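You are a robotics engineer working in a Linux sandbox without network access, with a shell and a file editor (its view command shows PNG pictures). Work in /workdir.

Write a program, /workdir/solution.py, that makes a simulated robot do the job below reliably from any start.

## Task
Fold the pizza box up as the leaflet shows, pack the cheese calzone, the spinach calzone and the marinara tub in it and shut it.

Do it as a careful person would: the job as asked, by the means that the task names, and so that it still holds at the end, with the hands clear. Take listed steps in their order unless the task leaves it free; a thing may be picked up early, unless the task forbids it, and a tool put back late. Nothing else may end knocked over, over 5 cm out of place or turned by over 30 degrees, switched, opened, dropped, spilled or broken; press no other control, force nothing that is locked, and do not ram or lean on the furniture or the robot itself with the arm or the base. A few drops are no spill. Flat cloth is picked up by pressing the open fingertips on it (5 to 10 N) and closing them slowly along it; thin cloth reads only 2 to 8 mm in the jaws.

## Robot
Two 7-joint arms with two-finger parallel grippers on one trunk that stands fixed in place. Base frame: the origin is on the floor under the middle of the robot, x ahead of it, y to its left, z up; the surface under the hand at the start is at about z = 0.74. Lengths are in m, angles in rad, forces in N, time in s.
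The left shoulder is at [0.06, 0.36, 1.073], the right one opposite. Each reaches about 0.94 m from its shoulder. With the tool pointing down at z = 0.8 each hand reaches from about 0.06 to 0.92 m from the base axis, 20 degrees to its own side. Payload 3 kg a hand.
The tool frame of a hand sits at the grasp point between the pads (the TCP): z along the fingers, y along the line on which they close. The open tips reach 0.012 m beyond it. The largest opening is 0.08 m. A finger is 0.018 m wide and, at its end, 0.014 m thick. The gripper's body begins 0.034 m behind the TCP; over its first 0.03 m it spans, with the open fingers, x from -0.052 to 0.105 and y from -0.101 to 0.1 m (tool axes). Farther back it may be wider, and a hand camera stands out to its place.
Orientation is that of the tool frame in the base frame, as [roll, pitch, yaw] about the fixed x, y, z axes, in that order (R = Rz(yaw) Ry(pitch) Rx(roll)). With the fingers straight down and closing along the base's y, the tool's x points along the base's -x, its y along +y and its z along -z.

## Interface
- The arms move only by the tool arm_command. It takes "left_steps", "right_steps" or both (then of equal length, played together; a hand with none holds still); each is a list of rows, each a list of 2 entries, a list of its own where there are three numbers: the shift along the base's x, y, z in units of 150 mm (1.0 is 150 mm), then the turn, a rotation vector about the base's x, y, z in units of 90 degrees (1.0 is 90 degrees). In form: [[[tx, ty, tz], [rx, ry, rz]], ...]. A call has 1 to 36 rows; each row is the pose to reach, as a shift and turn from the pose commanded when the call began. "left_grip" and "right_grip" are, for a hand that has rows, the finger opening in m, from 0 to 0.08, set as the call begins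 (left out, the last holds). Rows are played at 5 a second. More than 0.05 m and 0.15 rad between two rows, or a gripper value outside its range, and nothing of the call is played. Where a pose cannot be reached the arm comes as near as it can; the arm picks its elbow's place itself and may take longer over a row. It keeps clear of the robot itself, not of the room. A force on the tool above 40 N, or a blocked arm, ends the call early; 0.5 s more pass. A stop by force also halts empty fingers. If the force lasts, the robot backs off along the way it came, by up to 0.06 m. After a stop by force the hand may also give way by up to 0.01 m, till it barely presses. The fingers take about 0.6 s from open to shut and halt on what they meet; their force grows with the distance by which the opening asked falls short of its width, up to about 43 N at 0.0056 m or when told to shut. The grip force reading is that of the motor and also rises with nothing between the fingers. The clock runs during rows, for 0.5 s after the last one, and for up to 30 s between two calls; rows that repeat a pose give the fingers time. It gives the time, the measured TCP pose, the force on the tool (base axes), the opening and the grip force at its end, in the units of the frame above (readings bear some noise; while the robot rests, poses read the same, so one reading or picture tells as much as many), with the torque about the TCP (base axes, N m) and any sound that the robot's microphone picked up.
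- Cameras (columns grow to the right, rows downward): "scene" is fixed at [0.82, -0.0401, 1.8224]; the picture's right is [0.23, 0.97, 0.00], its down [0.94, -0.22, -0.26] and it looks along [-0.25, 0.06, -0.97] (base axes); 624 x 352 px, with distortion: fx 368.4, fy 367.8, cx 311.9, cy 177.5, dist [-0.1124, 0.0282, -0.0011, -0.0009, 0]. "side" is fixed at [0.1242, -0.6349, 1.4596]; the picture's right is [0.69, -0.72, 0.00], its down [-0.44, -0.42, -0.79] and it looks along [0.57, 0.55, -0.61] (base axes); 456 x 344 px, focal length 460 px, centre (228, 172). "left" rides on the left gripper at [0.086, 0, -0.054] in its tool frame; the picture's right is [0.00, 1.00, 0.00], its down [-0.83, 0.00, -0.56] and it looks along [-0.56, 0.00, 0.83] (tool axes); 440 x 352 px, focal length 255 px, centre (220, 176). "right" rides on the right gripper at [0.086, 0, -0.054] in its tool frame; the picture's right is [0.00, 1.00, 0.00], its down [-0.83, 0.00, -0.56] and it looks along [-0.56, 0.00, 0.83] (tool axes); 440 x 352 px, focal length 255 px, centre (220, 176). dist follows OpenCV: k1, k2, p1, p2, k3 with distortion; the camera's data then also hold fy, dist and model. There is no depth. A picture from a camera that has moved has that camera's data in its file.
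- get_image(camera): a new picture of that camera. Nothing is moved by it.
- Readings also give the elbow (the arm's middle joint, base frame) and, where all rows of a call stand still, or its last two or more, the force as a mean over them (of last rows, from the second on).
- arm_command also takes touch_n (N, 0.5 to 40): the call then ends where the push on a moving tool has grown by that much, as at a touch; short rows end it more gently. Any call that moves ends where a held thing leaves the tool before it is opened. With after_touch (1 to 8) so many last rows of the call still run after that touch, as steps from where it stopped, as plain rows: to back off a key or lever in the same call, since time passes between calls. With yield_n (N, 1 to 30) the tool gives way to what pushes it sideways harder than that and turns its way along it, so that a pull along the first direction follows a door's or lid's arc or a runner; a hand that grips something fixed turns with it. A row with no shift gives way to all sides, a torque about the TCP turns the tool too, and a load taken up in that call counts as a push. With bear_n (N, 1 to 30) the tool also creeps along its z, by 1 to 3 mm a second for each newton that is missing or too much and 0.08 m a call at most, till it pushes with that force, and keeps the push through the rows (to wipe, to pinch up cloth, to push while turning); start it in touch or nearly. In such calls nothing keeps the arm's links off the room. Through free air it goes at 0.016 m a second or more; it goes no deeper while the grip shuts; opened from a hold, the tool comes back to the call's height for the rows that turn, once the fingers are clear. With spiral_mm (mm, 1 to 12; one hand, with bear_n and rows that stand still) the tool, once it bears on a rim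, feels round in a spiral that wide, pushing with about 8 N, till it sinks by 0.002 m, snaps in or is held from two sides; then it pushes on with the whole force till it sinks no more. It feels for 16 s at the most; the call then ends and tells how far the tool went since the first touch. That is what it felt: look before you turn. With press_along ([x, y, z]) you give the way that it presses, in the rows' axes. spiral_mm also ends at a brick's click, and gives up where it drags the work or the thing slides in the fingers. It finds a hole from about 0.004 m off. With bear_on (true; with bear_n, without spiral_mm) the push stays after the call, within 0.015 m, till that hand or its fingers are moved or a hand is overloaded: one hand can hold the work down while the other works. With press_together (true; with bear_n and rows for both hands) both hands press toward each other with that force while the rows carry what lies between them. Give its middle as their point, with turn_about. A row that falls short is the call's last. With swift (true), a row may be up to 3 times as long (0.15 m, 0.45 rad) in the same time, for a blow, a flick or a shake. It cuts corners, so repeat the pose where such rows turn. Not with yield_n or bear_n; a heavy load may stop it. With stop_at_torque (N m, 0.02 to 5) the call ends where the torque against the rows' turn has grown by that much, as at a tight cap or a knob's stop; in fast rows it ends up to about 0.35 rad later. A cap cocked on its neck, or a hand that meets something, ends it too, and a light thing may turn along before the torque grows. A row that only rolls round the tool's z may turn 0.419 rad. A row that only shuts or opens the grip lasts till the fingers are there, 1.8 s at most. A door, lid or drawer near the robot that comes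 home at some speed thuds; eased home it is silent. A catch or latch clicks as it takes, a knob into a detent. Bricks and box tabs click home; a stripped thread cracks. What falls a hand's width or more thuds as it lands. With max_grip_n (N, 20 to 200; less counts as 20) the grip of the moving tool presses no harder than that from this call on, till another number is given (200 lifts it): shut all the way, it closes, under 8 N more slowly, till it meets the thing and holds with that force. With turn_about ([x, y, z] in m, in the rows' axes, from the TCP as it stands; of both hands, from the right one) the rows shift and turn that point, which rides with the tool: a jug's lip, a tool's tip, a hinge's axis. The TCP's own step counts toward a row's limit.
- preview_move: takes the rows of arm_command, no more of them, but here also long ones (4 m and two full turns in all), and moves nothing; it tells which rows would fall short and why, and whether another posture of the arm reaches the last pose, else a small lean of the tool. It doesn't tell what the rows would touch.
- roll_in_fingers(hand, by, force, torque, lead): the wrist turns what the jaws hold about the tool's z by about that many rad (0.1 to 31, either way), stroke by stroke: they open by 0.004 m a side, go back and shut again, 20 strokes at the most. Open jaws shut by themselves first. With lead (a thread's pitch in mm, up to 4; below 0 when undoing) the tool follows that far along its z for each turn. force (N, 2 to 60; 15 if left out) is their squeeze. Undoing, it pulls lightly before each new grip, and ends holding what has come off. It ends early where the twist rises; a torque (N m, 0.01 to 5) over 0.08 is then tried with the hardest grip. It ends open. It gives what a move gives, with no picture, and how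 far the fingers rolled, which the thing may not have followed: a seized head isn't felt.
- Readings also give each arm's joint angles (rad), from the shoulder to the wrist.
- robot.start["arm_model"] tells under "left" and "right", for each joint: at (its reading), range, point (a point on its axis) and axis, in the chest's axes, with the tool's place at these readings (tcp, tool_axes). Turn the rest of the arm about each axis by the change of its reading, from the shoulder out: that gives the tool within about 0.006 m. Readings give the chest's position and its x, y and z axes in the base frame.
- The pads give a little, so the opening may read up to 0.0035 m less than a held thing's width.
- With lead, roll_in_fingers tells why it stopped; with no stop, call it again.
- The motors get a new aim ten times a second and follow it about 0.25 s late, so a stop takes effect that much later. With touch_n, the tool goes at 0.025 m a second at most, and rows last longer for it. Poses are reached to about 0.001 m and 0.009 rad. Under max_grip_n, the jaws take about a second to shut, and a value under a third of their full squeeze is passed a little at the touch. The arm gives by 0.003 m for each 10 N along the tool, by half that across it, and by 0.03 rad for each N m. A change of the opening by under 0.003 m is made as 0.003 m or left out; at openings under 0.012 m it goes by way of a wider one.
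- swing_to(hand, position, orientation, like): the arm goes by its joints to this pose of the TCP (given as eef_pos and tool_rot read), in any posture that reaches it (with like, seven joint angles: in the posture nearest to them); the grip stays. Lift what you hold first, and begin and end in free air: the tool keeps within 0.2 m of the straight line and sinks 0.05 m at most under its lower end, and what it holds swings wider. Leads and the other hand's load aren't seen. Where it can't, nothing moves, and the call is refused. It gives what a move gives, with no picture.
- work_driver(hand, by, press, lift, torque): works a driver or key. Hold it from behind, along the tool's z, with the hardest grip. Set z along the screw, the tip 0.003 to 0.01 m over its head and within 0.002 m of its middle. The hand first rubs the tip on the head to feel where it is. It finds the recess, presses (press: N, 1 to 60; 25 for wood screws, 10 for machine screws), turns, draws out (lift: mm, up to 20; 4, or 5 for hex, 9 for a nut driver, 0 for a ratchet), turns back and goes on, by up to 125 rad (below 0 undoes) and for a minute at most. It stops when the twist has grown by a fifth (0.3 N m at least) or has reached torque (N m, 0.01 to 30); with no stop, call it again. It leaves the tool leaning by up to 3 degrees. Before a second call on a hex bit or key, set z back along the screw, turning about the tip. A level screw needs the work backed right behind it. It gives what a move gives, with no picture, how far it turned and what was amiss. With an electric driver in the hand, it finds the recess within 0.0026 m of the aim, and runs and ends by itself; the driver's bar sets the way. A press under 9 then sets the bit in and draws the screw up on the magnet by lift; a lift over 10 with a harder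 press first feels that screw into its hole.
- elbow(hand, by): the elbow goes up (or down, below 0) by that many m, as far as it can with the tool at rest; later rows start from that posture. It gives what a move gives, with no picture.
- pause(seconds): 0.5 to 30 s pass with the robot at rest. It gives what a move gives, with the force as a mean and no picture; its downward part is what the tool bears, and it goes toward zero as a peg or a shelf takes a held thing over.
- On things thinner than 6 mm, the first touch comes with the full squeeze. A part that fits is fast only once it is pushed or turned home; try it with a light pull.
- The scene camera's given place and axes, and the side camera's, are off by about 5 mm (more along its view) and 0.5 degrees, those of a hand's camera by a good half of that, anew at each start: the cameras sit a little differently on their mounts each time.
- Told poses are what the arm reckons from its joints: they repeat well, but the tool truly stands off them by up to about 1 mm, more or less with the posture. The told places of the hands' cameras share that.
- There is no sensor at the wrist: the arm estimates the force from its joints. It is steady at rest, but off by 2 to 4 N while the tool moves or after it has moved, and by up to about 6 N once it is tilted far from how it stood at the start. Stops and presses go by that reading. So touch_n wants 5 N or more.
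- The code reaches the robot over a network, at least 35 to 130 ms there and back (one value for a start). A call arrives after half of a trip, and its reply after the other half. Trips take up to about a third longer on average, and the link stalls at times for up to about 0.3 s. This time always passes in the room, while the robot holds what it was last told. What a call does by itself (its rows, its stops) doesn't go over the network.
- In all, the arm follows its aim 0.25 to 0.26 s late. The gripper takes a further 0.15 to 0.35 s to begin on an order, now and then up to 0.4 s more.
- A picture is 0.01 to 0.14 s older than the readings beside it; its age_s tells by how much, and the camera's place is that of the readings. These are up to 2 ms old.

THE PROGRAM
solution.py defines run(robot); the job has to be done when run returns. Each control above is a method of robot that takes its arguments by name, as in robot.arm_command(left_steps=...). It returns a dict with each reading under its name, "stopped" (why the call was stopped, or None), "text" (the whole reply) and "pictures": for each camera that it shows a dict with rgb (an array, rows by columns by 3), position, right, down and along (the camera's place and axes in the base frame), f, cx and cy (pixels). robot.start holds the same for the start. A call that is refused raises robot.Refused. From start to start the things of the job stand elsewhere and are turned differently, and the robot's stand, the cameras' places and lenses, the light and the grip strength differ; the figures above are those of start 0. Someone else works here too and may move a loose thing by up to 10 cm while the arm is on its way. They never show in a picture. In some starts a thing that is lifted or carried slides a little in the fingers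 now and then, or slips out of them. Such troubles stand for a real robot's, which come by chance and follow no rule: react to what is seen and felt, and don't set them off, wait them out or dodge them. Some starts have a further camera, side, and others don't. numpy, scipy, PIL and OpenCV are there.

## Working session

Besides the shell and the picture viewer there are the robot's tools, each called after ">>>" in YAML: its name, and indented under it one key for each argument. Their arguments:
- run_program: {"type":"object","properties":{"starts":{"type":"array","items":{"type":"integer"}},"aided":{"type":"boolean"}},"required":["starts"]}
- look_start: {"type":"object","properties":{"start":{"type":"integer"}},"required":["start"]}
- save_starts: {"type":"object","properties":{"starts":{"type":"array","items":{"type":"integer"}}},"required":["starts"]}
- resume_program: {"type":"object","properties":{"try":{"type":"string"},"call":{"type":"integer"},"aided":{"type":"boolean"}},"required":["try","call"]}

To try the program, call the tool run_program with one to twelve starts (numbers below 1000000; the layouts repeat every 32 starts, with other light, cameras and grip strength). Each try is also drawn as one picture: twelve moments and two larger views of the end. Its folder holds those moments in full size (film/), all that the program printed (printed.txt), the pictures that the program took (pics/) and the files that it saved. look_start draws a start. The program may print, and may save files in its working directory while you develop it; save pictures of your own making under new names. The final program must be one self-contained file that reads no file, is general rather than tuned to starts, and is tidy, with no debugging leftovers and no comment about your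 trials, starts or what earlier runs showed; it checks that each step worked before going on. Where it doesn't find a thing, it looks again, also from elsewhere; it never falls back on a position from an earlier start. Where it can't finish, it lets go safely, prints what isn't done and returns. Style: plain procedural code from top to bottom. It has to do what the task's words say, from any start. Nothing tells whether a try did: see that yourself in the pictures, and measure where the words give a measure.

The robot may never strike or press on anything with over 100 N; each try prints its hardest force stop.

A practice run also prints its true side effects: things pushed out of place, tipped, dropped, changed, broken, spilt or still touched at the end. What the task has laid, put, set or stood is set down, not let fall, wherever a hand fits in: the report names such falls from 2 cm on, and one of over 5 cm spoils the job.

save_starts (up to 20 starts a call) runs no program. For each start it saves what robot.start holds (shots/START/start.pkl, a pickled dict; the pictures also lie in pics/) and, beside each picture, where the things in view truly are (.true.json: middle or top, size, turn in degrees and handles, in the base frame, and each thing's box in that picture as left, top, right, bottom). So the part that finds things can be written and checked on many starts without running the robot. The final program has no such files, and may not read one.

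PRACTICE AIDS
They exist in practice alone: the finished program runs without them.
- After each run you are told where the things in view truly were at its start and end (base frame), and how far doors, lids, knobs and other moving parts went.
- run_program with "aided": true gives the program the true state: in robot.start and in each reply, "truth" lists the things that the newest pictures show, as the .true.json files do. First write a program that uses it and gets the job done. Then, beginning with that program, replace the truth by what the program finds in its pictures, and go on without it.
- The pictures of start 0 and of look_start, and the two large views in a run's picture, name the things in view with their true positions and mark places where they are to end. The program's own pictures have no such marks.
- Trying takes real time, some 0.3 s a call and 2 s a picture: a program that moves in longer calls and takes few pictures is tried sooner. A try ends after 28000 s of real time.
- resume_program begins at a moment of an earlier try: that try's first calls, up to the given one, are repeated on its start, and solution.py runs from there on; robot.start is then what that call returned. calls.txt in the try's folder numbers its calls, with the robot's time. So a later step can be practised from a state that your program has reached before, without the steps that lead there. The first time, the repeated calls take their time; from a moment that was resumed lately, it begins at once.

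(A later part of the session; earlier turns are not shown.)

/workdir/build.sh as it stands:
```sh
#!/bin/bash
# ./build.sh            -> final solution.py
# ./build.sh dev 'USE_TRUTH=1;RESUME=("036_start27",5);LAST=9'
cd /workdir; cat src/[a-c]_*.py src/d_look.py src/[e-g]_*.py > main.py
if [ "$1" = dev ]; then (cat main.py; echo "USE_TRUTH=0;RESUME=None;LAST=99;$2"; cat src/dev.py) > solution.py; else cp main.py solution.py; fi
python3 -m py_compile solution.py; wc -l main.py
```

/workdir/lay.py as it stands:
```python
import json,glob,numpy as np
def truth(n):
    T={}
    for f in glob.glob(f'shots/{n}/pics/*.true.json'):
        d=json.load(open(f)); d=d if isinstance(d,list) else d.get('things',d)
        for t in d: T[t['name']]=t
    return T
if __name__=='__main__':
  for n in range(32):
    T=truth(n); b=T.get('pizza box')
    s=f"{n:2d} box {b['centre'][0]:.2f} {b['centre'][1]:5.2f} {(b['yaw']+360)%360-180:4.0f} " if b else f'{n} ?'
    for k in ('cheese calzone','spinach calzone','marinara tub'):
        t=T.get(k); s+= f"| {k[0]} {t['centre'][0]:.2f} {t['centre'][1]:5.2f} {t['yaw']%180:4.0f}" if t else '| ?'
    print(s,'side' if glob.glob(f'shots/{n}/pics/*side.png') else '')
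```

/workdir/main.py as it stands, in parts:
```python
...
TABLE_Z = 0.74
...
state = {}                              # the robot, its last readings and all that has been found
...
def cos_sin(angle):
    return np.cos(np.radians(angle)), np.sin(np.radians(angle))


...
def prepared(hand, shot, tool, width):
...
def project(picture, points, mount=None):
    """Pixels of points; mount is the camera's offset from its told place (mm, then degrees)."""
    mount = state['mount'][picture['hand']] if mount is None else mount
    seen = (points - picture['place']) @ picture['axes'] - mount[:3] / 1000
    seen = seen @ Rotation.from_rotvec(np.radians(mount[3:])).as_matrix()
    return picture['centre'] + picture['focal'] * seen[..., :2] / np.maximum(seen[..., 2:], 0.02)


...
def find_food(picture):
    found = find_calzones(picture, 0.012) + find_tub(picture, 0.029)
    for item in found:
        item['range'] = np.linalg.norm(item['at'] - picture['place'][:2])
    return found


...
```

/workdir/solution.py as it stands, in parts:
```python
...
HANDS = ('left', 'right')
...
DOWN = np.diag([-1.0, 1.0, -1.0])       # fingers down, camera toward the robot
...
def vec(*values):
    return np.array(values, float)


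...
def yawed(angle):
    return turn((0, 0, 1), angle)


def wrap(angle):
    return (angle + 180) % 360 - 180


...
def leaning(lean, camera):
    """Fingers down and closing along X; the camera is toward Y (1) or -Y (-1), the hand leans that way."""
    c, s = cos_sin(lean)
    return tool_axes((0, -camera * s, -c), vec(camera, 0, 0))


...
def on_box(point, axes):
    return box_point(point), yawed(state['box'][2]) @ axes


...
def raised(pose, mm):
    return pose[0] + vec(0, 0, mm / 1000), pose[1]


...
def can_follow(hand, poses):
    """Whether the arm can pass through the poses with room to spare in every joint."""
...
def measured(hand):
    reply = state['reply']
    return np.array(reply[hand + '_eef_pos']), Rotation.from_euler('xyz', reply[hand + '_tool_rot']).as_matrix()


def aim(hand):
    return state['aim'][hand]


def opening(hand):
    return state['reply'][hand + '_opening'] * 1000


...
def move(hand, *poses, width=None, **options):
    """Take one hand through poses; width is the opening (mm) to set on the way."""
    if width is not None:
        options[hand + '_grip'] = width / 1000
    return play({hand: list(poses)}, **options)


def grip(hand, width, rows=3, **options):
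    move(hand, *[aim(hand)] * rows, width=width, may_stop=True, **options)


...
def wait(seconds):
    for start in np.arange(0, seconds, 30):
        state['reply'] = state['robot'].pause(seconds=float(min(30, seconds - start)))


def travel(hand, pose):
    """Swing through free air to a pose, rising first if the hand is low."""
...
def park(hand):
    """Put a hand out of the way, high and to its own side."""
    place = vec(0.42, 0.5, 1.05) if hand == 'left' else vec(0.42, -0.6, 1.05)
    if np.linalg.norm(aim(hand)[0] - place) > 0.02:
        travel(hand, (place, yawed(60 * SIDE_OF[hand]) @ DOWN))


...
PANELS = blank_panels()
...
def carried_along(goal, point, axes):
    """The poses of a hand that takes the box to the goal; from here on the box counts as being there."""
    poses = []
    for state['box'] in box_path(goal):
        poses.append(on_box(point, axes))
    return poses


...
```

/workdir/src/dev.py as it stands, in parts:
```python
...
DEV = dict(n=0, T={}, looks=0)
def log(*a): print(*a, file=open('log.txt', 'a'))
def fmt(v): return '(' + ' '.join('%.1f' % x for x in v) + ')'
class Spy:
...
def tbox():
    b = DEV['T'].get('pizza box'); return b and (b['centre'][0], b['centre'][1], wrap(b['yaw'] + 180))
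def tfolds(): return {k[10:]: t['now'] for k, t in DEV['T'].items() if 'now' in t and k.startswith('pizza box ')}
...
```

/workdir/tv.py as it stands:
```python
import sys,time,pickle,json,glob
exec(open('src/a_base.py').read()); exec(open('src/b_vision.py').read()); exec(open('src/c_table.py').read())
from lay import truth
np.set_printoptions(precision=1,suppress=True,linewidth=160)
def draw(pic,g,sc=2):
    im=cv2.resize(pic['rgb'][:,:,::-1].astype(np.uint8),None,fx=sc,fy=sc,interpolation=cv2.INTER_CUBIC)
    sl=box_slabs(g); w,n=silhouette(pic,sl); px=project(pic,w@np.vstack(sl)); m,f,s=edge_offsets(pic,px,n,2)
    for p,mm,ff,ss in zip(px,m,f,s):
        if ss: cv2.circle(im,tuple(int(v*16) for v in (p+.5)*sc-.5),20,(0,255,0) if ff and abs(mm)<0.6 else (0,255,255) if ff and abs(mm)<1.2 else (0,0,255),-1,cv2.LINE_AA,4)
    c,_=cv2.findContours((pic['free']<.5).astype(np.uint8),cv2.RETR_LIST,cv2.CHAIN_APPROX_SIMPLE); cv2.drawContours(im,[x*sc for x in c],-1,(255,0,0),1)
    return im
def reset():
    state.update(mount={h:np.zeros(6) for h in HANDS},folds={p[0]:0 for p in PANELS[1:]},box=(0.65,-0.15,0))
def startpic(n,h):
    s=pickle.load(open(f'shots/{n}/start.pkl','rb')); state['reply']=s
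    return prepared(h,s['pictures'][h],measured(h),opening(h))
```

```bash
cd /workdir; cut -c1-230 runs/036_start27/log.txt | grep -v 'squeeze' | head -150
```

```text
==== STEP 0 call 1 t=1.1 cpu=0: find the blank and the food 
[2] travel:252<park:265 SW R(419.5 -599.8 310.6) F(0.3 -0.1 -1.6) op80.0/0.1
[3] travel:252<view:320 SW L(640.1 220.7 395.9) F(2.8 -1.1 1.6) op80.0/0.0
[6] travel:252<view:320 SW L(698.5 139.5 362.2) F(0.3 0.4 1.4) op80.0/0.1
[9] travel:252<park:265 SW L(419.9 500.7 310.3) F(2.0 1.4 1.4) op80.0/0.1
[10] travel:252<view:320 SW R(676.7 -149.6 395.2) F(0.0 -0.8 -0.3) op80.0/0.1
FIT [1, 2, 3] share 0.78 at (568.8 -175.6 0.6) err (-0.2 -5.6 -0.4) {} TRUE {}
[13] travel:252<park:265 SW R(-153.2 -423.2 310.1) F(0.6 0.7 -1.0) op80.0/0.1
[14] travel:252<view:320 SW L(6.8 30.2 337.2) F(1.6 -1.2 1.2) op80.0/0.0
[17] travel:252<view:320 SW L(-3.9 22.3 219.5) F(1.8 0.3 -0.2) op80.0/0.1
[20] travel:252<view:320 SW L(6.3 86.0 220.2) F(0.6 -0.3 2.4) op80.0/0.1
FIT [4, 5, 6] share 0.70 at (568.8 -173.0 1.0) err (-0.2 -3.0 0.0) {} TRUE {}
[23] travel:252<park:265 SW L(-139.8 674.1 310.2) F(1.4 2.0 -0.5) op80.0/0.0
[24] travel:252<view:320 SW R(6.4 -33.7 338.1) F(0.4 -1.4 -0.3) op80.0/0.0
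[27] travel:252<view:320 SW R(-4.0 -25.7 219.3) F(-0.3 0.3 -0.5) op80.0/0.1
[30] travel:252<view:320 SW R(4.4 -90.1 220.5) F(-0.6 0.8 -2.1) op80.0/0.1
FIT [7, 8, 9] share 0.54 at (568.8 -172.1 0.4) err (-0.2 -2.1 -0.6) {} TRUE {}
FOOD [1, 2, 3] True c(688.6 150.4)-76e(0.6 -3.6) c(504.2 190.8)-106e(2.2 -3.2) t(771.1 31.9)0e(0.1 -1.1)
==== STEP 1 call 33 t=63.2 cpu=13: move the food out of the way edge 0.4510 end 0.443 mount {'left': array([-0.2, -0.7,  2.4, -0.1,  0.2,  0.2]), 'right': array([-1.2,  0.7, -4.4, -0.1,  0.5,  0.2])}
[34] travel:252<park:265 SW R(-151.8 -427.2 310.0) F(-0.5 0.6 -2.1) op80.0/0.0
[35] travel:252<hover_over:876 SW L(-62.2 363.1 220.1) F(0.9 1.1 0.0) op80.0/0.0
[36] hover_over:877<carry:889  L(-61.4 363.0 96.4) F(1.7 0.2 3.2) op80.0/0.1
[39] carry:890<clear_work_place:916  L(-63.2 363.0 50.8) F(2.2 -0.6 2.5) op80.0/0.1
[40] carry:891<clear_work_place:916  L(-63.6 363.5 21.0) F(1.1 -0.1 1.9) op80.0/0.0
[41] carry:893<clear_work_place:916  L(-63.7 363.5 21.0) F(1.1 -0.1 1.8) op80.0/0.0
[46] carry:896<clear_work_place:916  L(-63.4 363.2 59.1) F(1.1 -0.8 1.3) op45.6/4.1
[47] carry:897<clear_work_place:916  L(-50.9 457.2 58.9) F(1.1 0.1 1.2) op45.6/4.3
[50] carry:901<clear_work_place:916  L(-50.3 457.3 21.3) F(0.3 1.0 0.1) op45.6/4.7
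[51] carry:903<clear_work_place:916  L(-50.2 457.3 21.2) F(0.2 0.8 0.4) op51.4/0.1
[52] carry:906<clear_work_place:916  L(-51.1 456.9 111.3) F(0.9 2.8 2.5) op51.4/0.0
[53] travel:251<hover_over:876  L(-50.6 457.3 180.0) F(2.1 0.5 1.6) op51.4/0.1
[54] travel:252<hover_over:876 SW L(122.0 321.5 220.0) F(1.4 -0.4 1.3) op51.4/0.0
[55] hover_over:877<carry:889  L(122.4 320.6 96.1) F(2.2 1.3 2.6) op78.5/0.1
[58] carry:890<clear_work_place:916  L(121.5 325.0 51.2) F(0.9 0.8 1.3) op78.5/0.0
[59] carry:891<clear_work_place:916  L(121.5 324.6 21.6) F(1.9 0.7 0.8) op78.5/0.0
[60] carry:893<clear_work_place:916  L(121.5 324.5 21.6) F(1.8 0.8 0.7) op78.5/0.0
[67] carry:896<clear_work_place:916  L(120.5 325.0 58.4) F(3.0 1.6 0.6) op43.7/0.1
[68] carry:897<clear_work_place:916  L(128.7 456.4 59.7) F(2.9 0.8 1.4) op43.7/0.1
PRINT Setback: the calzone has slipped out
[69] withdraw:1403<attempt:1424  L(129.5 455.7 59.4) F(3.1 1.1 1.3) op63.6/0.1
[70] withdraw:1403<attempt:1424  R(-151.7 -427.2 310.1) F(-0.3 0.4 -1.7) op80.0/0.1
[71] withdraw:1406<attempt:1424  L(129.7 456.6 138.9) F(1.2 0.8 0.5) op63.6/0.0
[72] travel:251<park:265  L(129.1 456.4 179.1) F(1.6 0.8 1.6) op63.6/0.1
[73] travel:252<park:265 SW L(-145.0 673.1 310.0) F(1.4 -0.9 1.6) op63.6/0.0
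[74] travel:252<view:320 SW L(-45.5 0.3 275.2) F(2.0 2.6 2.3) op63.6/0.0
[75] view:322<locate_box:653  L(-45.4 0.3 275.2) F(1.9 2.5 2.2) op79.8/0.0
[78] travel:252<view:320 SW L(-9.2 26.0 277.9) F(1.3 -1.6 0.8) op79.8/0.1
FIT [13, 14] share 0.96 at (568.8 -172.2 0.9) err (-0.2 -2.2 -0.1) {} TRUE {}
FOOD [13, 14] False
[81] travel:252<view:320 SW L(77.8 389.1 395.2) F(0.4 -0.6 0.9) op79.8/0.1
FOOD [13, 14, 15] False c(519.3 284.1)-107e(3.3 -3.9) c(688.2 152.0)-78e(1.2 -2.0)
[84] travel:252<view:320 SW L(134.8 307.4 362.6) F(0.7 0.4 0.9) op79.8/0.0
FOOD [13, 14, 15, 16] True c(688.3 150.7)-76e(1.3 -3.3) c(519.3 284.1)-107e(3.3 -3.9) t(771.2 32.4)0e(0.2 -0.6)
[87] travel:252<hover_over:876 SW L(124.5 318.2 219.7) F(0.9 0.6 1.1) op79.8/0.1
[88] hover_over:877<carry:889  L(125.6 318.8 96.4) F(3.4 0.3 2.0) op79.8/0.0
[91] carry:890<clear_work_place:916  L(125.0 322.5 51.8) F(0.9 -0.1 1.4) op79.8/0.2
[92] carry:891<clear_work_place:916  L(124.7 322.1 21.0) F(2.5 -0.4 0.1) op79.8/0.1
[93] carry:893<clear_work_place:916  L(124.7 322.1 21.2) F(2.5 -0.3 0.1) op79.8/0.1
[102] carry:896<clear_work_place:916  L(124.0 321.0 29.2) F(1.8 0.3 0.5) op42.6/2.9 stopped in row 2 (left hand): the held thing left the tool; the commanded pose is now the measured one
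PRINT Setback: stopped in row 2 (left hand): the held thing left the tool; the commanded pose is now the measured one
[103] withdraw:1401<attempt:1424  L(124.4 320.9 22.4) F(0.6 1.1 3.8) op42.8/3.8
[104] withdraw:1403<attempt:1424  L(124.5 321.0 20.2) F(1.7 1.6 0.8) op62.8/0.1
[105] withdraw:1403<attempt:1424  R(-156.2 -427.0 310.0) F(-0.1 0.5 -1.5) op80.0/0.1
[106] withdraw:1406<attempt:1424  L(124.1 321.1 99.4) F(2.9 -0.9 0.5) op62.8/0.1
[107] travel:251<park:265  L(123.4 321.6 180.5) F(3.8 0.6 0.9) op62.8/0.1
[108] travel:252<park:265 SW L(-137.7 672.9 310.1) F(0.4 0.3 2.4) op62.8/0.2
[109] travel:252<view:320 SW L(-45.3 0.6 274.6) F(-0.1 0.9 0.8) op62.8/0.0
[110] view:322<locate_box:653  L(-45.2 0.7 274.9) F(-0.1 0.9 0.8) op79.8/0.1
[113] travel:252<view:320 SW L(-9.3 26.0 277.7) F(0.6 0.3 0.3) op79.8/0.1
FIT [18, 19] share 0.95 at (568.7 -172.7 1.0) err (-0.3 -2.7 -0.0) {} TRUE {}
FOOD [18, 19] False
[116] travel:252<view:320 SW L(77.4 389.0 395.5) F(1.3 -0.7 -0.8) op79.8/0.1
FOOD [18, 19, 20] False c(518.7 283.2)-107e(2.7 -4.8) c(687.6 150.7)-77e(-0.4 -2.3)
[119] travel:252<view:320 SW L(135.4 307.7 362.4) F(1.7 0.2 2.2) op79.8/0.1
FOOD [18, 19, 20, 21] True c(688.9 150.9)-77e(0.9 -2.1) c(518.7 283.2)-107e(2.7 -4.8) t(771.1 32.0)0e(0.1 -1.0)
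[122] travel:252<hover_over:876 SW L(125.6 318.5 219.8) F(2.4 -0.2 2.9) op79.8/0.1
[123] hover_over:877<carry:889  L(125.4 318.4 96.8) F(0.9 0.5 3.3) op79.8/0.1
[126] carry:890<clear_work_place:916  L(124.8 321.8 52.2) F(2.6 1.8 1.2) op79.8/0.0
[127] carry:891<clear_work_place:916  L(124.1 322.0 21.2) F(1.8 2.1 2.2) op79.8/0.0
[128] carry:893<clear_work_place:916  L(124.2 322.0 21.4) F(2.0 2.1 2.1) op79.8/0.0
[137] carry:896<clear_work_place:916  L(124.0 321.6 57.8) F(-0.5 0.5 1.1) op39.7/23.7
[138] carry:897<clear_work_place:916  L(133.9 452.8 59.4) F(2.3 1.6 2.6) op39.7/23.3
[141] carry:901<clear_work_place:916  L(134.2 452.6 21.1) F(-0.5 2.6 1.4) op39.7/23.3
[142] carry:903<clear_work_place:916  L(134.2 452.5 21.2) F(-0.5 2.4 2.5) op45.6/0.0
[143] carry:906<clear_work_place:916  L(133.5 452.9 111.2) F(1.5 0.4 0.7) op45.6/0.1
[144] travel:251<hover_over:876  L(134.2 452.4 179.5) F(0.0 1.9 -0.4) op45.6/0.0
[145] travel:252<hover_over:876 SW L(154.5 198.6 219.8) F(1.3 2.0 0.6) op45.6/0.0
[146] hover_over:877<carry:889  L(205.5 199.4 99.7) F(1.3 -0.2 1.4) op77.7/0.0
[149] carry:890<clear_work_place:916  L(205.3 198.0 53.9) F(1.0 -1.0 0.6) op77.7/0.1
[150] carry:891<clear_work_place:916  L(205.4 198.1 24.2) F(1.8 -0.6 1.3) op77.7/0.0
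[151] carry:893<clear_work_place:916  L(205.5 198.1 24.4) F(2.0 -0.7 1.3) op77.7/0.0
[156] carry:896<clear_work_place:916  L(205.0 197.8 61.5) F(2.0 2.1 -0.2) op52.3/30.3
[157] carry:897<clear_work_place:916  L(238.9 450.9 62.1) F(2.8 0.3 0.9) op52.3/30.9
[160] carry:901<clear_work_place:916  L(239.1 450.9 24.3) F(1.6 0.3 1.2) op52.3/30.6 stopped in row 1 (left hand): the force on the tool changed by as much as was asked; the commanded pose now lies on the row's line
[161] carry:903<clear_work_place:916  L(239.1 451.0 24.3) F(1.6 0.4 1.3) op58.2/0.0
[162] carry:906<clear_work_place:916  L(238.5 451.1 114.5) F(1.1 1.1 1.4) op58.2/0.1
[163] travel:251<view:320  L(238.9 451.1 179.8) F(2.9 1.1 -0.1) op58.2/0.1
[164] travel:252<view:320 SW L(77.9 388.9 396.0) F(1.0 -0.6 2.9) op58.2/0.1
[165] view:322<table_view:638  L(77.6 388.7 395.8) F(0.7 -0.5 2.5) op80.0/0.1
FOOD [26] True c(518.5 284.5)-108e(2.5 -3.5) c(695.2 280.6)-76e(0.2 -3.4) t(798.1 281.0)0e(-2.9 -3.0)
==== STEP 2 call 168 t=248.7 cpu=22: fold up the right side 
[169] travel:252<press_floor:996 SW R(10.0 -58.9 199.9) F(-0.1 -1.4 0.0) op80.0/0.0
[170] press_floor:997<drag_blank:1011  R(10.0 -45.9 30.0) F(-1.4 -0.6 -0.9) op69.9/0.1
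[171] press_floor:998<drag_blank:1011  R(10.3 -45.3 15.2) F(-1.4 0.0 -0.2) op69.9/0.2 stopped in row 1 (right hand): the force on the tool changed by as much as was asked; the commanded pose now lies on the row's lin
[172] press_floor:1000<drag_blank:1011  R(10.2 -45.5 14.9) F(-8.5 -0.8 22.2) op69.9/0.0
[173] drag_blank:1013<fold_right_side:1108  R(65.9 -61.8 15.3) F(-1.0 -0.4 0.6) op69.9/0.1 stopped in row 7 (right hand): the force on the tool passed its limit at 40 N (the readings are from after the stop); the commande
PRINT Setback: stopped in row 7 (right hand): the force on the tool passed its limit at 40 N (the readings are from after the stop); the commanded pose is now the measured one
[174] withdraw:1403<attempt:1424  L(142.6 368.8 395.6) F(2.2 0.2 0.1) op80.0/0.1
[175] withdraw:1403<attempt:1424  R(65.9 -61.6 15.3) F(-0.9 -0.2 -0.8) op80.0/0.1
[176] withdraw:1406<attempt:1424  R(65.0 -62.5 93.8) F(-0.6 -0.6 -2.1) op80.0/0.0
[177] travel:252<park:265 SW L(-77.6 649.1 309.4) F(2.4 0.7 0.1) op80.0/0.0
[178] travel:251<park:265  R(65.3 -62.4 180.1) F(-0.3 -0.4 -2.0) op80.0/0.0
[179] travel:252<park:265 SW R(-76.7 -450.4 309.9) F(-2.1 -0.4 -1.4) op80.0/0.1
[180] travel:252<view:320 SW L(-45.7 -1.0 276.0) F(2.8 -0.1 0.7) op80.0/0.1
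[183] travel:252<view:320 SW L(-9.0 25.9 277.3) F(0.8 0.8 0.1) op80.0/0.1
FIT [27, 28] share 0.94 at (556.4 -167.7 0.9) err (-0.6 -1.7 -0.1) {'right side': (1, 0.3)} TRUE {}
[186] REFUSED swing_to ['travel:252', 'press_floor:996'] it found no way there; nothing moved
PRINT Setback: it found no way there; nothing moved
[187] withdraw:1403<attempt:1424  L(-68.0 44.3 277.3) F(1.0 0.5 0.1) op80.0/0.1
[188] withdraw:1403<attempt:1424  R(-144.4 -431.6 310.4) F(-1.4 -0.6 -0.8) op80.0/0.1
[189] travel:252<park:265 SW L(-125.9 668.1 309.7) F(0.2 0.4 1.3) op80.0/0.1
[190] travel:252<view:320 SW L(-45.2 0.6 275.7) F(2.1 0.4 0.9) op80.0/0.1
[193] travel:252<view:320 SW L(-8.7 25.8 278.4) F(2.2 -0.6 2.1) op80.0/0.1
FIT [29, 30] share 0.94 at (556.9 -168.1 0.9) err (-0.1 -2.1 -0.1) {'right side': (2, 0.3)} TRUE {}
[196] REFUSED swing_to ['travel:252', 'press_floor:996'] it found no way there; nothing moved
PRINT Setback: it found no way there; nothing moved
[197] withdraw:1403<attempt:1424  L(-8.8 25.7 278.3) F(2.2 -0.5 2.0) op80.0/0.1
[198] withdraw:1403<attempt:1424  R(-145.0 -431.4 310.2) F(-1.9 -0.6 -1.7) op80.0/0.0
[199] travel:252<park:265 SW L(-125.6 668.2 310.0) F(0.5 0.5 2.4) op80.0/0.0
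PRINT Not done: fold up the right side
```

```bash
cd /workdir && cut -c1-230 runs/036_start21/log.txt | grep -E 'FIT|FOOD|STEP|drag_blank|press_floor|PRINT|REFUSED|withdraw|squeeze' | head -90
```

```text
==== STEP 0 call 1 t=1.1 cpu=0: find the blank and the food 
FIT [1, 2, 3] share 0.59 at (695.8 -306.7 15.8) err (-5.2 0.3 -0.2) {} TRUE {}
FIT [4, 5, 6] share 0.44 at (696.8 -303.5 16.4) err (-4.2 3.5 0.4) {} TRUE {}
FIT [7, 8, 9] share 0.43 at (697.4 -306.1 15.6) err (-3.6 0.9 -0.4) {} TRUE {}
FOOD [1, 2, 3] True c(626.8 95.0)140e(-0.2 -0.0) c(761.7 129.6)138e(-1.3 -0.4) t(821.8 -5.8)0e(-2.2 1.2)
==== STEP 1 call 33 t=64.9 cpu=14: move the food out of the way edge 0.5010 end 0.347 mount {'left': array([-1.8,  3. ,  6.8, -0.3, -0. , -0.1]), 'right': array([-0.7,  0.2, 10.6,  0.2, -0.1,  0.1])}
[42] squeeze:853<carry:894  L(175.0 406.5 20.9) F(0.5 0.4 0.4) op58.0/0.0
[43] squeeze:853<carry:894  L(175.0 406.5 20.9) F(0.4 0.5 0.3) op52.9/0.0
[44] squeeze:853<carry:894  L(175.0 406.5 20.9) F(0.5 0.5 0.3) op48.1/0.0
[45] squeeze:855<carry:894  L(175.0 406.5 21.0) F(0.5 0.5 0.4) op44.9/2.7
[46] squeeze:860<carry:894  L(175.0 406.5 21.0) F(0.5 0.4 0.4) op48.9/0.1
[47] squeeze:855<carry:894  L(175.0 406.5 21.0) F(0.5 0.4 0.3) op44.3/4.1
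[63] squeeze:853<carry:894  L(34.4 408.3 20.7) F(0.1 0.6 1.8) op58.4/0.1
[64] squeeze:853<carry:894  L(34.4 408.3 20.7) F(0.0 0.5 1.8) op53.3/0.1
[65] squeeze:853<carry:894  L(34.4 408.3 20.7) F(0.2 0.6 1.9) op48.3/0.1
[66] squeeze:855<carry:894  L(34.4 408.3 20.7) F(-0.1 0.5 1.9) op45.8/3.2
[82] squeeze:853<carry:894  L(200.3 259.2 24.0) F(1.1 -0.1 0.7) op66.8/0.0
[83] squeeze:853<carry:894  L(200.4 259.1 24.0) F(1.2 -0.1 0.8) op60.7/0.1
[84] squeeze:853<carry:894  L(200.4 259.1 24.0) F(1.1 -0.2 0.8) op56.7/0.0
[85] squeeze:855<carry:894  L(200.4 259.1 24.1) F(1.2 -0.2 0.9) op52.5/24.6 stopped in row 3 (left hand): the held thing left the tool; the commanded pose is now the measured one
FOOD [16] True c(620.9 280.8)140e(0.9 -2.2) t(708.0 195.0)0e(-1.0 0.0) c(754.5 281.2)139e(-0.5 -2.8)
==== STEP 2 call 98 t=162.3 cpu=17: fold up the right side 
[99] travel:252<press_floor:996 SW R(10.0 -60.0 199.9) F(-2.5 1.1 0.2) op80.0/0.0
[100] press_floor:997<drag_blank:1011  R(9.5 -45.5 30.4) F(-1.6 1.9 1.8) op69.9/0.1
[101] press_floor:998<drag_blank:1011  R(9.6 -45.7 15.1) F(-2.2 1.7 2.5) op69.9/0.1 stopped in row 1 (right hand): the force on the tool changed by as much as was asked; the commanded pose now lies on the row's lin
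[102] press_floor:1000<drag_blank:1011  R(10.2 -45.9 14.9) F(-9.9 3.7 21.3) op70.1/0.2
[103] drag_blank:1013<fold_right_side:1108  R(93.3 -124.0 15.0) F(-1.9 0.2 2.2) op69.9/0.4 stopped in row 22 (right hand): the force on the tool passed its limit at 40 N (the readings are from after the stop); the command
PRINT Setback: stopped in row 22 (right hand): the force on the tool passed its limit at 40 N (the readings are from after the stop); the commanded pose is now the measured one
[104] withdraw:1403<attempt:1424  L(91.9 367.2 395.5) F(-1.4 1.3 -0.6) op80.0/0.0
[105] withdraw:1403<attempt:1424  R(94.0 -123.5 15.1) F(-2.4 0.0 0.8) op80.0/0.2
[106] withdraw:1406<attempt:1424  R(94.6 -121.9 94.8) F(-1.2 0.6 1.8) op80.0/0.1
FIT [17, 18] share 0.98 at (642.5 -234.3 14.6) err (-0.5 -0.3 -0.4) {'right side': (2, 0.3)} TRUE {}
[116] REFUSED swing_to ['travel:252', 'press_floor:996'] it found no way there; nothing moved
PRINT Setback: it found no way there; nothing moved
[117] withdraw:1403<attempt:1424  L(-71.1 135.8 277.7) F(-1.2 0.5 0.6) op80.0/0.0
[118] withdraw:1403<attempt:1424  R(-310.3 -295.8 309.9) F(-3.2 2.6 0.3) op80.0/0.1
FIT [19, 20] share 0.97 at (643.3 -234.6 14.7) err (0.3 -0.6 -0.3) {'right side': (1, 0.3)} TRUE {}
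[126] REFUSED swing_to ['travel:252', 'press_floor:996'] it found no way there; nothing moved
PRINT Setback: it found no way there; nothing moved
[127] withdraw:1403<attempt:1424  L(-6.4 71.9 269.5) F(0.5 0.3 1.4) op80.0/0.1
[128] withdraw:1403<attempt:1424  R(-310.2 -295.8 309.9) F(-2.9 1.5 0.4) op80.0/0.1
PRINT Not done: fold up the right side
```

```bash
cd /workdir && grep -E 'squeeze' runs/036_start27/log.txt | cut -c1-150; sed -n 1,40p old/stageABC.py; grep -n -i -A3 'drag' runs/018*/log.txt | head -20; head -20 runs/018*/log.txt | cut -c1-200
```

```text
[42] squeeze:853<carry:894  L(-63.7 363.6 21.0) F(1.5 0.1 1.9) op58.0/0.0
[43] squeeze:853<carry:894  L(-63.6 363.6 21.0) F(1.5 0.2 1.8) op52.9/0.1
[44] squeeze:853<carry:894  L(-63.6 363.6 21.0) F(1.5 0.1 1.9) op48.1/0.0
[45] squeeze:855<carry:894  L(-63.6 363.6 21.0) F(1.7 0.1 1.8) op45.6/4.8
[61] squeeze:853<carry:894  L(121.4 324.6 20.7) F(1.1 0.6 0.7) op58.6/0.1
[62] squeeze:853<carry:894  L(121.4 324.6 20.7) F(1.0 0.6 0.8) op52.5/0.1
[63] squeeze:853<carry:894  L(121.4 324.6 20.7) F(1.0 0.6 0.8) op48.5/0.1
[64] squeeze:855<carry:894  L(121.4 324.6 20.7) F(1.1 0.6 0.9) op45.1/1.9
[65] squeeze:860<carry:894  L(121.4 324.6 20.7) F(1.1 0.6 0.8) op49.1/0.1
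[66] squeeze:855<carry:894  L(121.3 324.6 21.2) F(1.1 0.2 0.4) op40.5/20.7 stopped in row 3 (left hand): the held thing left the tool; the commanded p
[94] squeeze:853<carry:894  L(124.7 322.0 21.2) F(2.4 -0.4 0.1) op58.8/0.1
[95] squeeze:853<carry:894  L(124.7 322.0 21.2) F(2.4 -0.4 0.1) op52.7/0.0
[96] squeeze:853<carry:894  L(124.7 322.0 21.2) F(2.5 -0.4 0.1) op48.7/0.0
[97] squeeze:855<carry:894  L(124.7 322.0 21.2) F(2.7 -0.3 0.2) op44.7/0.2
[98] squeeze:860<carry:894  L(124.7 322.0 21.2) F(2.7 -0.3 0.3) op47.7/0.1
[99] squeeze:855<carry:894  L(124.7 322.0 21.2) F(3.2 -0.2 0.4) op43.5/2.4
[100] squeeze:860<carry:894  L(124.7 322.0 21.2) F(3.2 -0.2 0.4) op47.5/0.0
[101] squeeze:855<carry:894  L(124.7 322.1 21.1) F(3.2 -0.2 0.3) op42.8/4.4 stopped in row 3 (left hand): the held thing left the tool; the commanded 
[129] squeeze:853<carry:894  L(124.2 322.0 21.4) F(1.9 2.2 2.1) op58.8/0.1
[130] squeeze:853<carry:894  L(124.2 322.0 21.4) F(2.0 2.2 2.1) op52.7/0.0
[131] squeeze:853<carry:894  L(124.2 322.0 21.4) F(2.0 2.1 2.0) op48.7/0.0
[132] squeeze:855<carry:894  L(124.2 322.0 21.4) F(2.0 2.1 2.1) op44.7/0.2
[133] squeeze:860<carry:894  L(124.2 322.0 21.4) F(2.0 2.2 2.1) op47.9/0.2
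[134] squeeze:855<carry:894  L(124.2 322.0 21.3) F(2.0 2.1 2.1) op43.3/1.7
[135] squeeze:860<carry:894  L(124.2 322.0 21.3) F(2.0 2.1 2.1) op47.3/0.0
[136] squeeze:855<carry:894  L(124.2 322.1 21.3) F(2.0 2.1 2.1) op39.7/23.4 stopped in row 3 (left hand): the held thing left the tool; the commanded 
[152] squeeze:853<carry:894  L(205.5 198.1 24.4) F(1.9 -0.7 1.3) op66.6/0.0
[153] squeeze:853<carry:894  L(205.5 198.1 24.4) F(2.0 -0.7 1.3) op60.7/0.1
[154] squeeze:853<carry:894  L(205.5 198.1 24.4) F(1.9 -0.8 1.3) op56.7/0.0
[155] squeeze:855<carry:894  L(205.5 198.1 24.3) F(2.0 -0.8 1.4) op52.3/30.3 stopped in row 3 (left hand): the held thing left the tool; the commanded
def run(robot):
    init(robot); setbox(); h='left'; EDGE=0.45
    park('right')
    for k,dz in enumerate((-8,-12)):
        d=A([EDGE+0.05,-0.15,0.74])-S['o']
        if k==0: d=d*0.5
        move(h,W([25,-60,60],DOWN),left_grip=0.08); move(h,W([25,-60,22],DOWN)); move(h,W([25,-60,5],DOWN),touch_n=6); up(h,dz)
        p,R=S['cmd'][h]; move(h,(p+d,R),step=0.008,tag=f'drag {fmt(d*1000)}'); up(h,100); look('left'); setbox()
    Xe=(EDGE-S['o'][0])*1000; Y=40
    play({h:[HP(-1,90,130,Y),HP(-1,60,120,Y),HP(-1,25,75,Y)]},left_grip=0.062)
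    fork(h,-1,Y); arc(h,-1,25,106,Y,dz=3); look('left'); hold(35); arc(h,-1,106,57,Y,dz=2)
    grip(h,0.015); move(h,HP(-1,57,37,Y)); grip(h,0,3); look('left'); arc(h,-1,57,75,Y)
    E=S['cmd'][h]; tau=20
    play({h:[about(E,[Xe,0,0],[0,-1,0],x) for x in np.linspace(0,tau,5)]},tag='seesaw'); look('left')
    o,R=S['o'],S['R']; S['o'],S['R']=about((o,R),[Xe,0,0],[0,-1,0],tau)
    h='right'; Y=-50; S['both']=1
    play({h:[HP(1,65,130,Y),HP(1,28,75,Y)]},right_grip=0.068); look('right')
    fork(h,1,Y,28); look('right')
    grip('left',0.04); p,Rl=S['cmd']['left']; move('left',(p-Rl[:,2]*0.07,Rl)); park('left'); S['both']=0
    S['o'],S['R']=o,R
    move(h,HP(1,60,37,Y,dz=3),step=0.015); arc(h,1,60,106,Y,dz=3); look(h); hold(35); arc(h,1,106,57,Y,dz=2)
    grip(h,0.015); move(h,HP(1,57,37,Y)); grip(h,0,3); grip(h,0.04); move(h,HP(1,57,95,Y)); look(h); setbox()
    ear(h,1,-1,35); ear(h,1,1,35); park(h)
    h='left'; move(h,HP(-1,80,140,122))
    ear(h,-1,-1,35); ear(h,-1,1,35); park(h); look('side'); look('scene')
    r=robot.preview_move(left_steps=[[[0.5,-4,0],[0,0,0]],[[0,-6.5,0],[0,0,0]]]); log(r['text'],list(r))
    hold(0.5)
6:[6] drag (-34.5 10.0 0.0) L(-6.5 -50.5 15.2) F(5.9 -0.6 11.2) op79.8/0.1 T(2.8 1.5 -1.0)  
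7-[7]  L(-10.1 -49.5 106.6) F(0.3 0.8 0.9) op80.0/0.1 T(0.5 0.2 -2.2)  
8-[8] look {} [([0.545, -0.165, 0.741], -179.0, 0)]
9-[9]  L(24.3 -61.0 60.4) F(1.4 -0.1 0.0) op80.0/0.1 T(2.5 0.6 -0.5)  
--
13:[13] drag (-45.0 15.0 0.0) L(-14.9 -46.9 15.3) F(8.4 -0.4 17.6) op80.0/0.1 T(-0.1 0.6 -0.5)  
14-[14]  L(-20.5 -44.1 102.7) F(-0.7 0.8 1.6) op80.0/0.0 T(-0.8 -0.8 -0.7)  
15-[15] look {} [([0.51, -0.156, 0.741], -179.0, 0)]
16-[16]  L(-159.3 40.7 33.9) F(-0.3 1.5 0.4) op61.9/0.0 T(-2.4 2.5 -2.6)  
[1] park R(-157.0 -428.0 309.3) F(-1.3 0.9 -2.1) op80.0/0.1 T(-1.3 -1.8 0.6)  
[2]  L(24.6 -60.3 60.8) F(2.7 0.2 2.3) op80.0/0.0 T(-0.9 2.4 -0.7)  
[3]  L(24.8 -59.5 21.7) F(2.4 -0.2 0.7) op80.0/0.0 T(0.1 1.9 -0.8)  
[4]  L(25.4 -59.7 15.2) F(1.5 1.1 1.4) op80.0/0.0 T(-0.8 0.3 -0.3) stopped in row 1 (left hand): touch  
[5]  L(25.7 -60.2 15.3) F(-2.6 4.7 15.0) op79.8/0.0 T(-0.2 0.1 0.3)  
[6] drag (-34.5 10.0 0.0) L(-6.5 -50.5 15.2) F(5.9 -0.6 11.2) op79.8/0.1 T(2.8 1.5 -1.0)  
[7]  L(-10.1 -49.5 106.6) F(0.3 0.8 0.9) op80.0/0.1 T(0.5 0.2 -2.2)  
[8] look {} [([0.545, -0.165, 0.741], -179.0, 0)]
[9]  L(24.3 -61.0 60.4) F(1.4 -0.1 0.0) op80.0/0.1 T(2.5 0.6 -0.5)  
[10]  L(23.9 -60.6 22.2) F(0.1 0.2 1.3) op80.0/0.0 T(-0.1 -0.9 2.3)  
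[11]  L(24.7 -61.2 15.5) F(-0.1 1.0 1.5) op80.0/0.0 T(-1.2 -1.0 -0.9) stopped in row 1 (left hand): touch  
[12]  L(25.7 -62.1 15.0) F(-5.4 5.7 20.2) op79.4/0.1 T(-0.1 0.7 -1.5)  
[13] drag (-45.0 15.0 0.0) L(-14.9 -46.9 15.3) F(8.4 -0.4 17.6) op80.0/0.1 T(-0.1 0.6 -0.5)  
[14]  L(-20.5 -44.1 102.7) F(-0.7 0.8 1.6) op80.0/0.0 T(-0.8 -0.8 -0.7)  
[15] look {} [([0.51, -0.156, 0.741], -179.0, 0)]
[16]  L(-159.3 40.7 33.9) F(-0.3 1.5 0.4) op61.9/0.0 T(-2.4 2.5 -2.6)  
[17]  L(-119.4 41.2 14.6) F(-0.3 0.4 1.0) op61.9/0.1 T(-0.6 3.6 0.5)  
[18]  L(-119.1 41.4 17.9) F(-0.3 1.0 1.1) op61.9/0.1 T(-0.9 3.7 -1.4)  
[19]  L(-119.2 41.2 19.1) F(-0.8 0.8 1.7) op20.6/0.6 T(-1.0 4.5 -2.4)  
[20]  L(-123.8 40.4 16.5) F(-0.9 1.7 0.7) op20.6/0.1 T(-3.0 4.0 -2.1)  
```

```bash
cd /workdir && cat >> tv.py <<'E'
def look(run,i,setstate=True):
    q=pickle.load(open(f'runs/{run}/looks/{i:03d}.pkl','rb'))
    if setstate: state.update({k:v for k,v in q['state'].items() if v is not None})
    p=prepared(q['hand'],dict(rgb=q['rgb'],position=q['place'],right=q['axes'][:,0],down=q['axes'][:,1],along=q['axes'][:,2],f=q['focal'],cx=q['centre'][0]+.5,cy=q['centre'][1]+.5),q['tool'],q['width'])
    p.update({k:q[k] for k in ('T','now','step','call','by','state','tool','width')},id=i); return p
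def tile(ims,cols,out='m.png'):
    h=max(i.shape[0] for i in ims); w=max(i.shape[1] for i in ims); rows=-(-len(ims)//cols); M=np.zeros((rows*h,cols*w,3),np.uint8)
    for k,i in enumerate(ims): M[k//cols*h:k//cols*h+i.shape[0],k%cols*w:k%cols*w+i.shape[1]]=i
    cv2.imwrite(out,M)
def foodview(p,sc=1.5):
    im=cv2.resize(p['rgb'][:,:,::-1].astype(np.uint8),None,fx=sc,fy=sc,interpolation=cv2.INTER_CUBIC)
    P=lambda x:tuple(int(v) for v in (project(p,np.array(x))+.5)*sc)
    for it in find_food(p):
        z=TABLE_Z+(.012 if it['kind']=='calzone' else .029); d=np.array(cos_sin(it['yaw']))*(.052 if it['kind']=='calzone' else .027)
        cv2.line(im,P([*(it['at']-d),z]),P([*(it['at']+d),z]),(0,255,0),1); cv2.circle(im,P([*it['at'],z]),3,(0,255,0),1)
    for k,t in p['T'].items():
        if k in p['now'] and ('calz' in k or 'tub' in k): cv2.circle(im,P([*t['centre'][:2],TABLE_Z+(.012 if 'calz' in k else .029)]),2,(255,0,0),-1)
    cv2.putText(im,f"{p['id']} {p['by'][0]} c{p['call']}",(3,14),0,.5,(0,255,255),1); return im
E
python3 - <<'E'
exec(open('tv.py').read())
tile([foodview(look('036_start27',i),1.3) for i in (10,11,12,17,22,23)],3)
E
```

```text
(no output)
```

View /workdir/m.png

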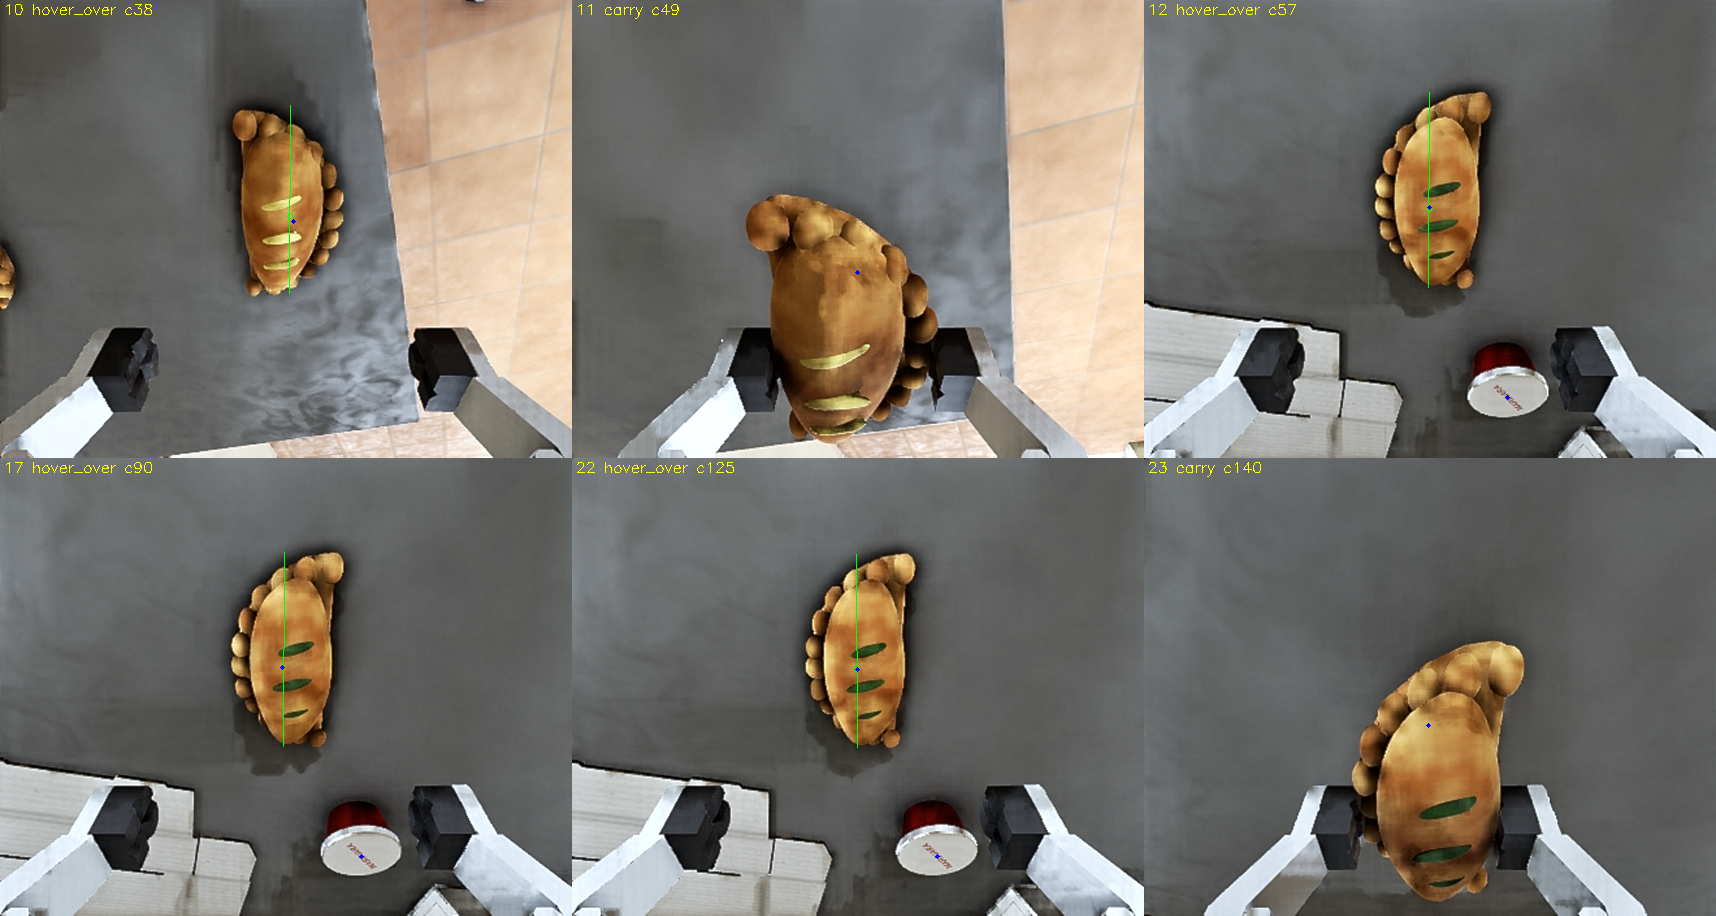

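```bash
cd /workdir
python3 - <<'E'
s=open('src/dev.py').read()
s=s.replace("b = DEV['T'].get('pizza box'); return b and (b['centre'][0], b['centre'][1], wrap(b['yaw'] + 180))",
"b = DEV['T'].get('pizza box'); return b and (*(np.array(b['centre'][:2]) + 0.0018 * yawed(b['yaw'])[:2, 1]), wrap(b['yaw'] + 180))")
open('src/dev.py','w').write(s)
E
cat > exp.py <<'E'
def begin(robot):
    state.update(robot=Spy(robot), reply=robot.start, clicks=0, load=None, mount={hand: np.zeros(6) for hand in HANDS}, folds={panel[0]: 0 for panel in PANELS[1:]})
    state['aim'] = {hand: measured(hand) for hand in HANDS}
def tlook(cam='scene'):
    state['robot'].get_image(camera=cam); state['box'] = tbox(); log('BOX', fmt(np.array(state['box']) * (1000, 1000, 1)))
def run(robot):
    begin(robot); tlook(); park('right')
    for name, z, w in (('marinara tub', 24, 54), ('spinach calzone', 16.5, 46), ('cheese calzone', 16.5, 46)):
        t = DEV['T'].get(name)
        if not t: continue
        pose = vec(*t['centre'][:2], TABLE_Z + z / 1000), yawed(wrap(2 * t['yaw']) / 2 if 'calz' in name else 0) @ DOWN
        if not can_follow('left', [pose]): continue
        travel('left', raised(pose, 150)); move('left', raised(pose, 30), pose, width=78)
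        for k, d in enumerate((1.0, 1.5, 1.5, 2.0)):
            grip('left', w + 9, rows=1); grip('left', w + 3, rows=1); grip('left', w - d, rows=1); wait(0.5)
            log(name, d, opening('left'), state['reply']['left_finger_force'])
            move('left', raised(pose, 12), step=0.012, may_stop=True); move('left', pose, may_stop=True)
        grip('left', 70); move('left', raised(pose, 100))
    park('left'); tlook()
    for axes, shift, spin, n in ((DOWN, (-0.06, 0), 10, 10), (leaning(0, -1), (0.0, -0.06), 10, 10), (DOWN, (0, 0), 12, 10), (DOWN, (0, 0.06), -12, 20), (DOWN, (0, -0.06), 20, 6)):
        travel('right', on_box((0, -45, 150), axes)); move('right', on_box((0, -45, 25), axes), width=80); move('right', on_box((0, -45, 6), axes), touch_n=6)
        depth = (aim('right')[0][2] - TABLE_Z) * 1000
        move('right', *[aim('right')] * 5, bear_n=n)
        state['aim']['right'] = aim('right'); log(state['reply']['text'][-400:].replace('\n', ' | '))
        log('WANT', shift, spin, n)
        move('right', *carried_along(np.add(state['box'], (*shift, spin)), (0, -45, depth), axes), step=0.008, twist=0.03, bear_n=n, may_stop=True)
        state['aim']['right'] = measured('right'); move('right', raised(aim('right'), 150)); tlook('right')
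E
./build.sh dev; cat exp.py >> solution.py; python3 lay.py
```

```text
1498 main.py
 0 box 0.65 -0.04    9 | c 0.57  0.26   79| s 0.80  0.27   83| m 0.68  0.30   72 side
 1 box 0.64 -0.23  -38 | c 0.54  0.05  115| s 0.70  0.11   92| m 0.81  0.18  179 side
 2 box 0.65 -0.20   -7 | c 0.52  0.06  153| s 0.64  0.09   88| m 0.81  0.09   13 side
 3 box 0.67 -0.20  -11 | c 0.59  0.11   15| s 0.77  0.13   69| m 0.66  0.22   94 side
 4 box 0.66 -0.27    2 | c 0.56  0.03   66| s 0.83 -0.04   72| m 0.81  0.09  136 side
 5 box 0.70 -0.11    6 | c 0.58  0.29   74| s 0.68  0.15   14| m 0.86  0.17  178 side
 6 box 0.64 -0.23    7 | c 0.50  0.03   82| s 0.68  0.04   29| m 0.72  0.23  127 side
 7 box 0.62 -0.19   21 | c 0.55  0.14  159| s 0.53  0.04  169| m 0.73  0.07  145 side
 8 box 0.63 -0.24   11 | c 0.55  0.21   64| s 0.67  0.04  174| m 0.69  0.27  163 side
 9 box 0.65 -0.17    4 | c 0.53  0.11  139| s 0.76  0.21  119| m 0.70  0.10    8 side
10 box 0.64 -0.20   11 | c 0.59  0.10   25| s 0.87  0.02  173| m 0.71  0.08   41 side
11 box 0.65 -0.28   16 | c 0.63  0.04   95| s 0.61  0.19  125| m 0.82 -0.01   29 side
12 box 0.66 -0.14    1 | c 0.68  0.27   35| s 0.69  0.16   22| m 0.87  0.06    7 side
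13 box 0.63 -0.26   19 | c 0.58  0.03   56| s 0.77  0.07   90| m 0.69  0.06  120 side
14 box 0.71 -0.14   -1 | c 0.52  0.13   78| s 0.62  0.16   86| m 0.76  0.20  172 side
15 box 0.65 -0.25   13 | c 0.66  0.05   98| s 0.83  0.13   35| m 0.85 -0.11   27 side
16 box 0.59 -0.08   13 | c 0.81  0.03  109| s 0.85  0.14  172| m 0.64  0.21   65 side
17 box 0.68 -0.10    4 | c 0.70  0.19   88| s 0.85  0.23  151| m 0.56  0.20  131 side
18 box 0.66 -0.13    3 | c 0.53  0.12   50| s 0.66  0.19   81| m 0.66  0.33   21 side
19 box 0.66 -0.00   19 | c 0.60  0.31   41| s 0.80  0.32  142| m 0.85  0.09  141 side
20 box 0.69 -0.12   13 | c 0.63  0.18   95| s 0.76  0.28   82| m 0.80  0.11   97 side
21 box 0.70 -0.31   16 | c 0.63  0.10  140| s 0.76  0.13  139| m 0.82 -0.01   58 side
22 box 0.68 -0.07    2 | c 0.67  0.25   71| s 0.81  0.21   46| m 0.55  0.10  178 side
23 box 0.62 -0.20    3 | c 0.53  0.05   22| s 0.67  0.09  136| m 0.81  0.12   77 side
24 box 0.66 -0.29    8 | c 0.65  0.10  174| s 0.74  0.01    6| m 0.87  0.05  100 side
25 box 0.62 -0.04  -23 | c 0.53  0.21  130| s 0.65  0.20  141| m 0.86  0.18   36 side
26 box 0.67 -0.21   -2 | c 0.80  0.20   70| s 0.65  0.16  149| m 0.82  0.07  109 side
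27 box 0.57 -0.17    1 | c 0.50  0.19   73| s 0.69  0.15  103| m 0.77  0.03  139 side
28 box 0.60 -0.20  -16 | c 0.55  0.20  111| s 0.67  0.13   79| m 0.83  0.12   56 side
29 box 0.69 -0.26    6 | c 0.62  0.21   66| s 0.56  0.05   36| m 0.77  0.10    5 side
30 box 0.61 -0.20   22 | c 0.65  0.08  140| s 0.66  0.19   10| m 0.53  0.12   44 side
31 box 0.57 -0.11    0 | c 0.85  0.04   27| s 0.61  0.17  143| m 0.80  0.17   86 side
```

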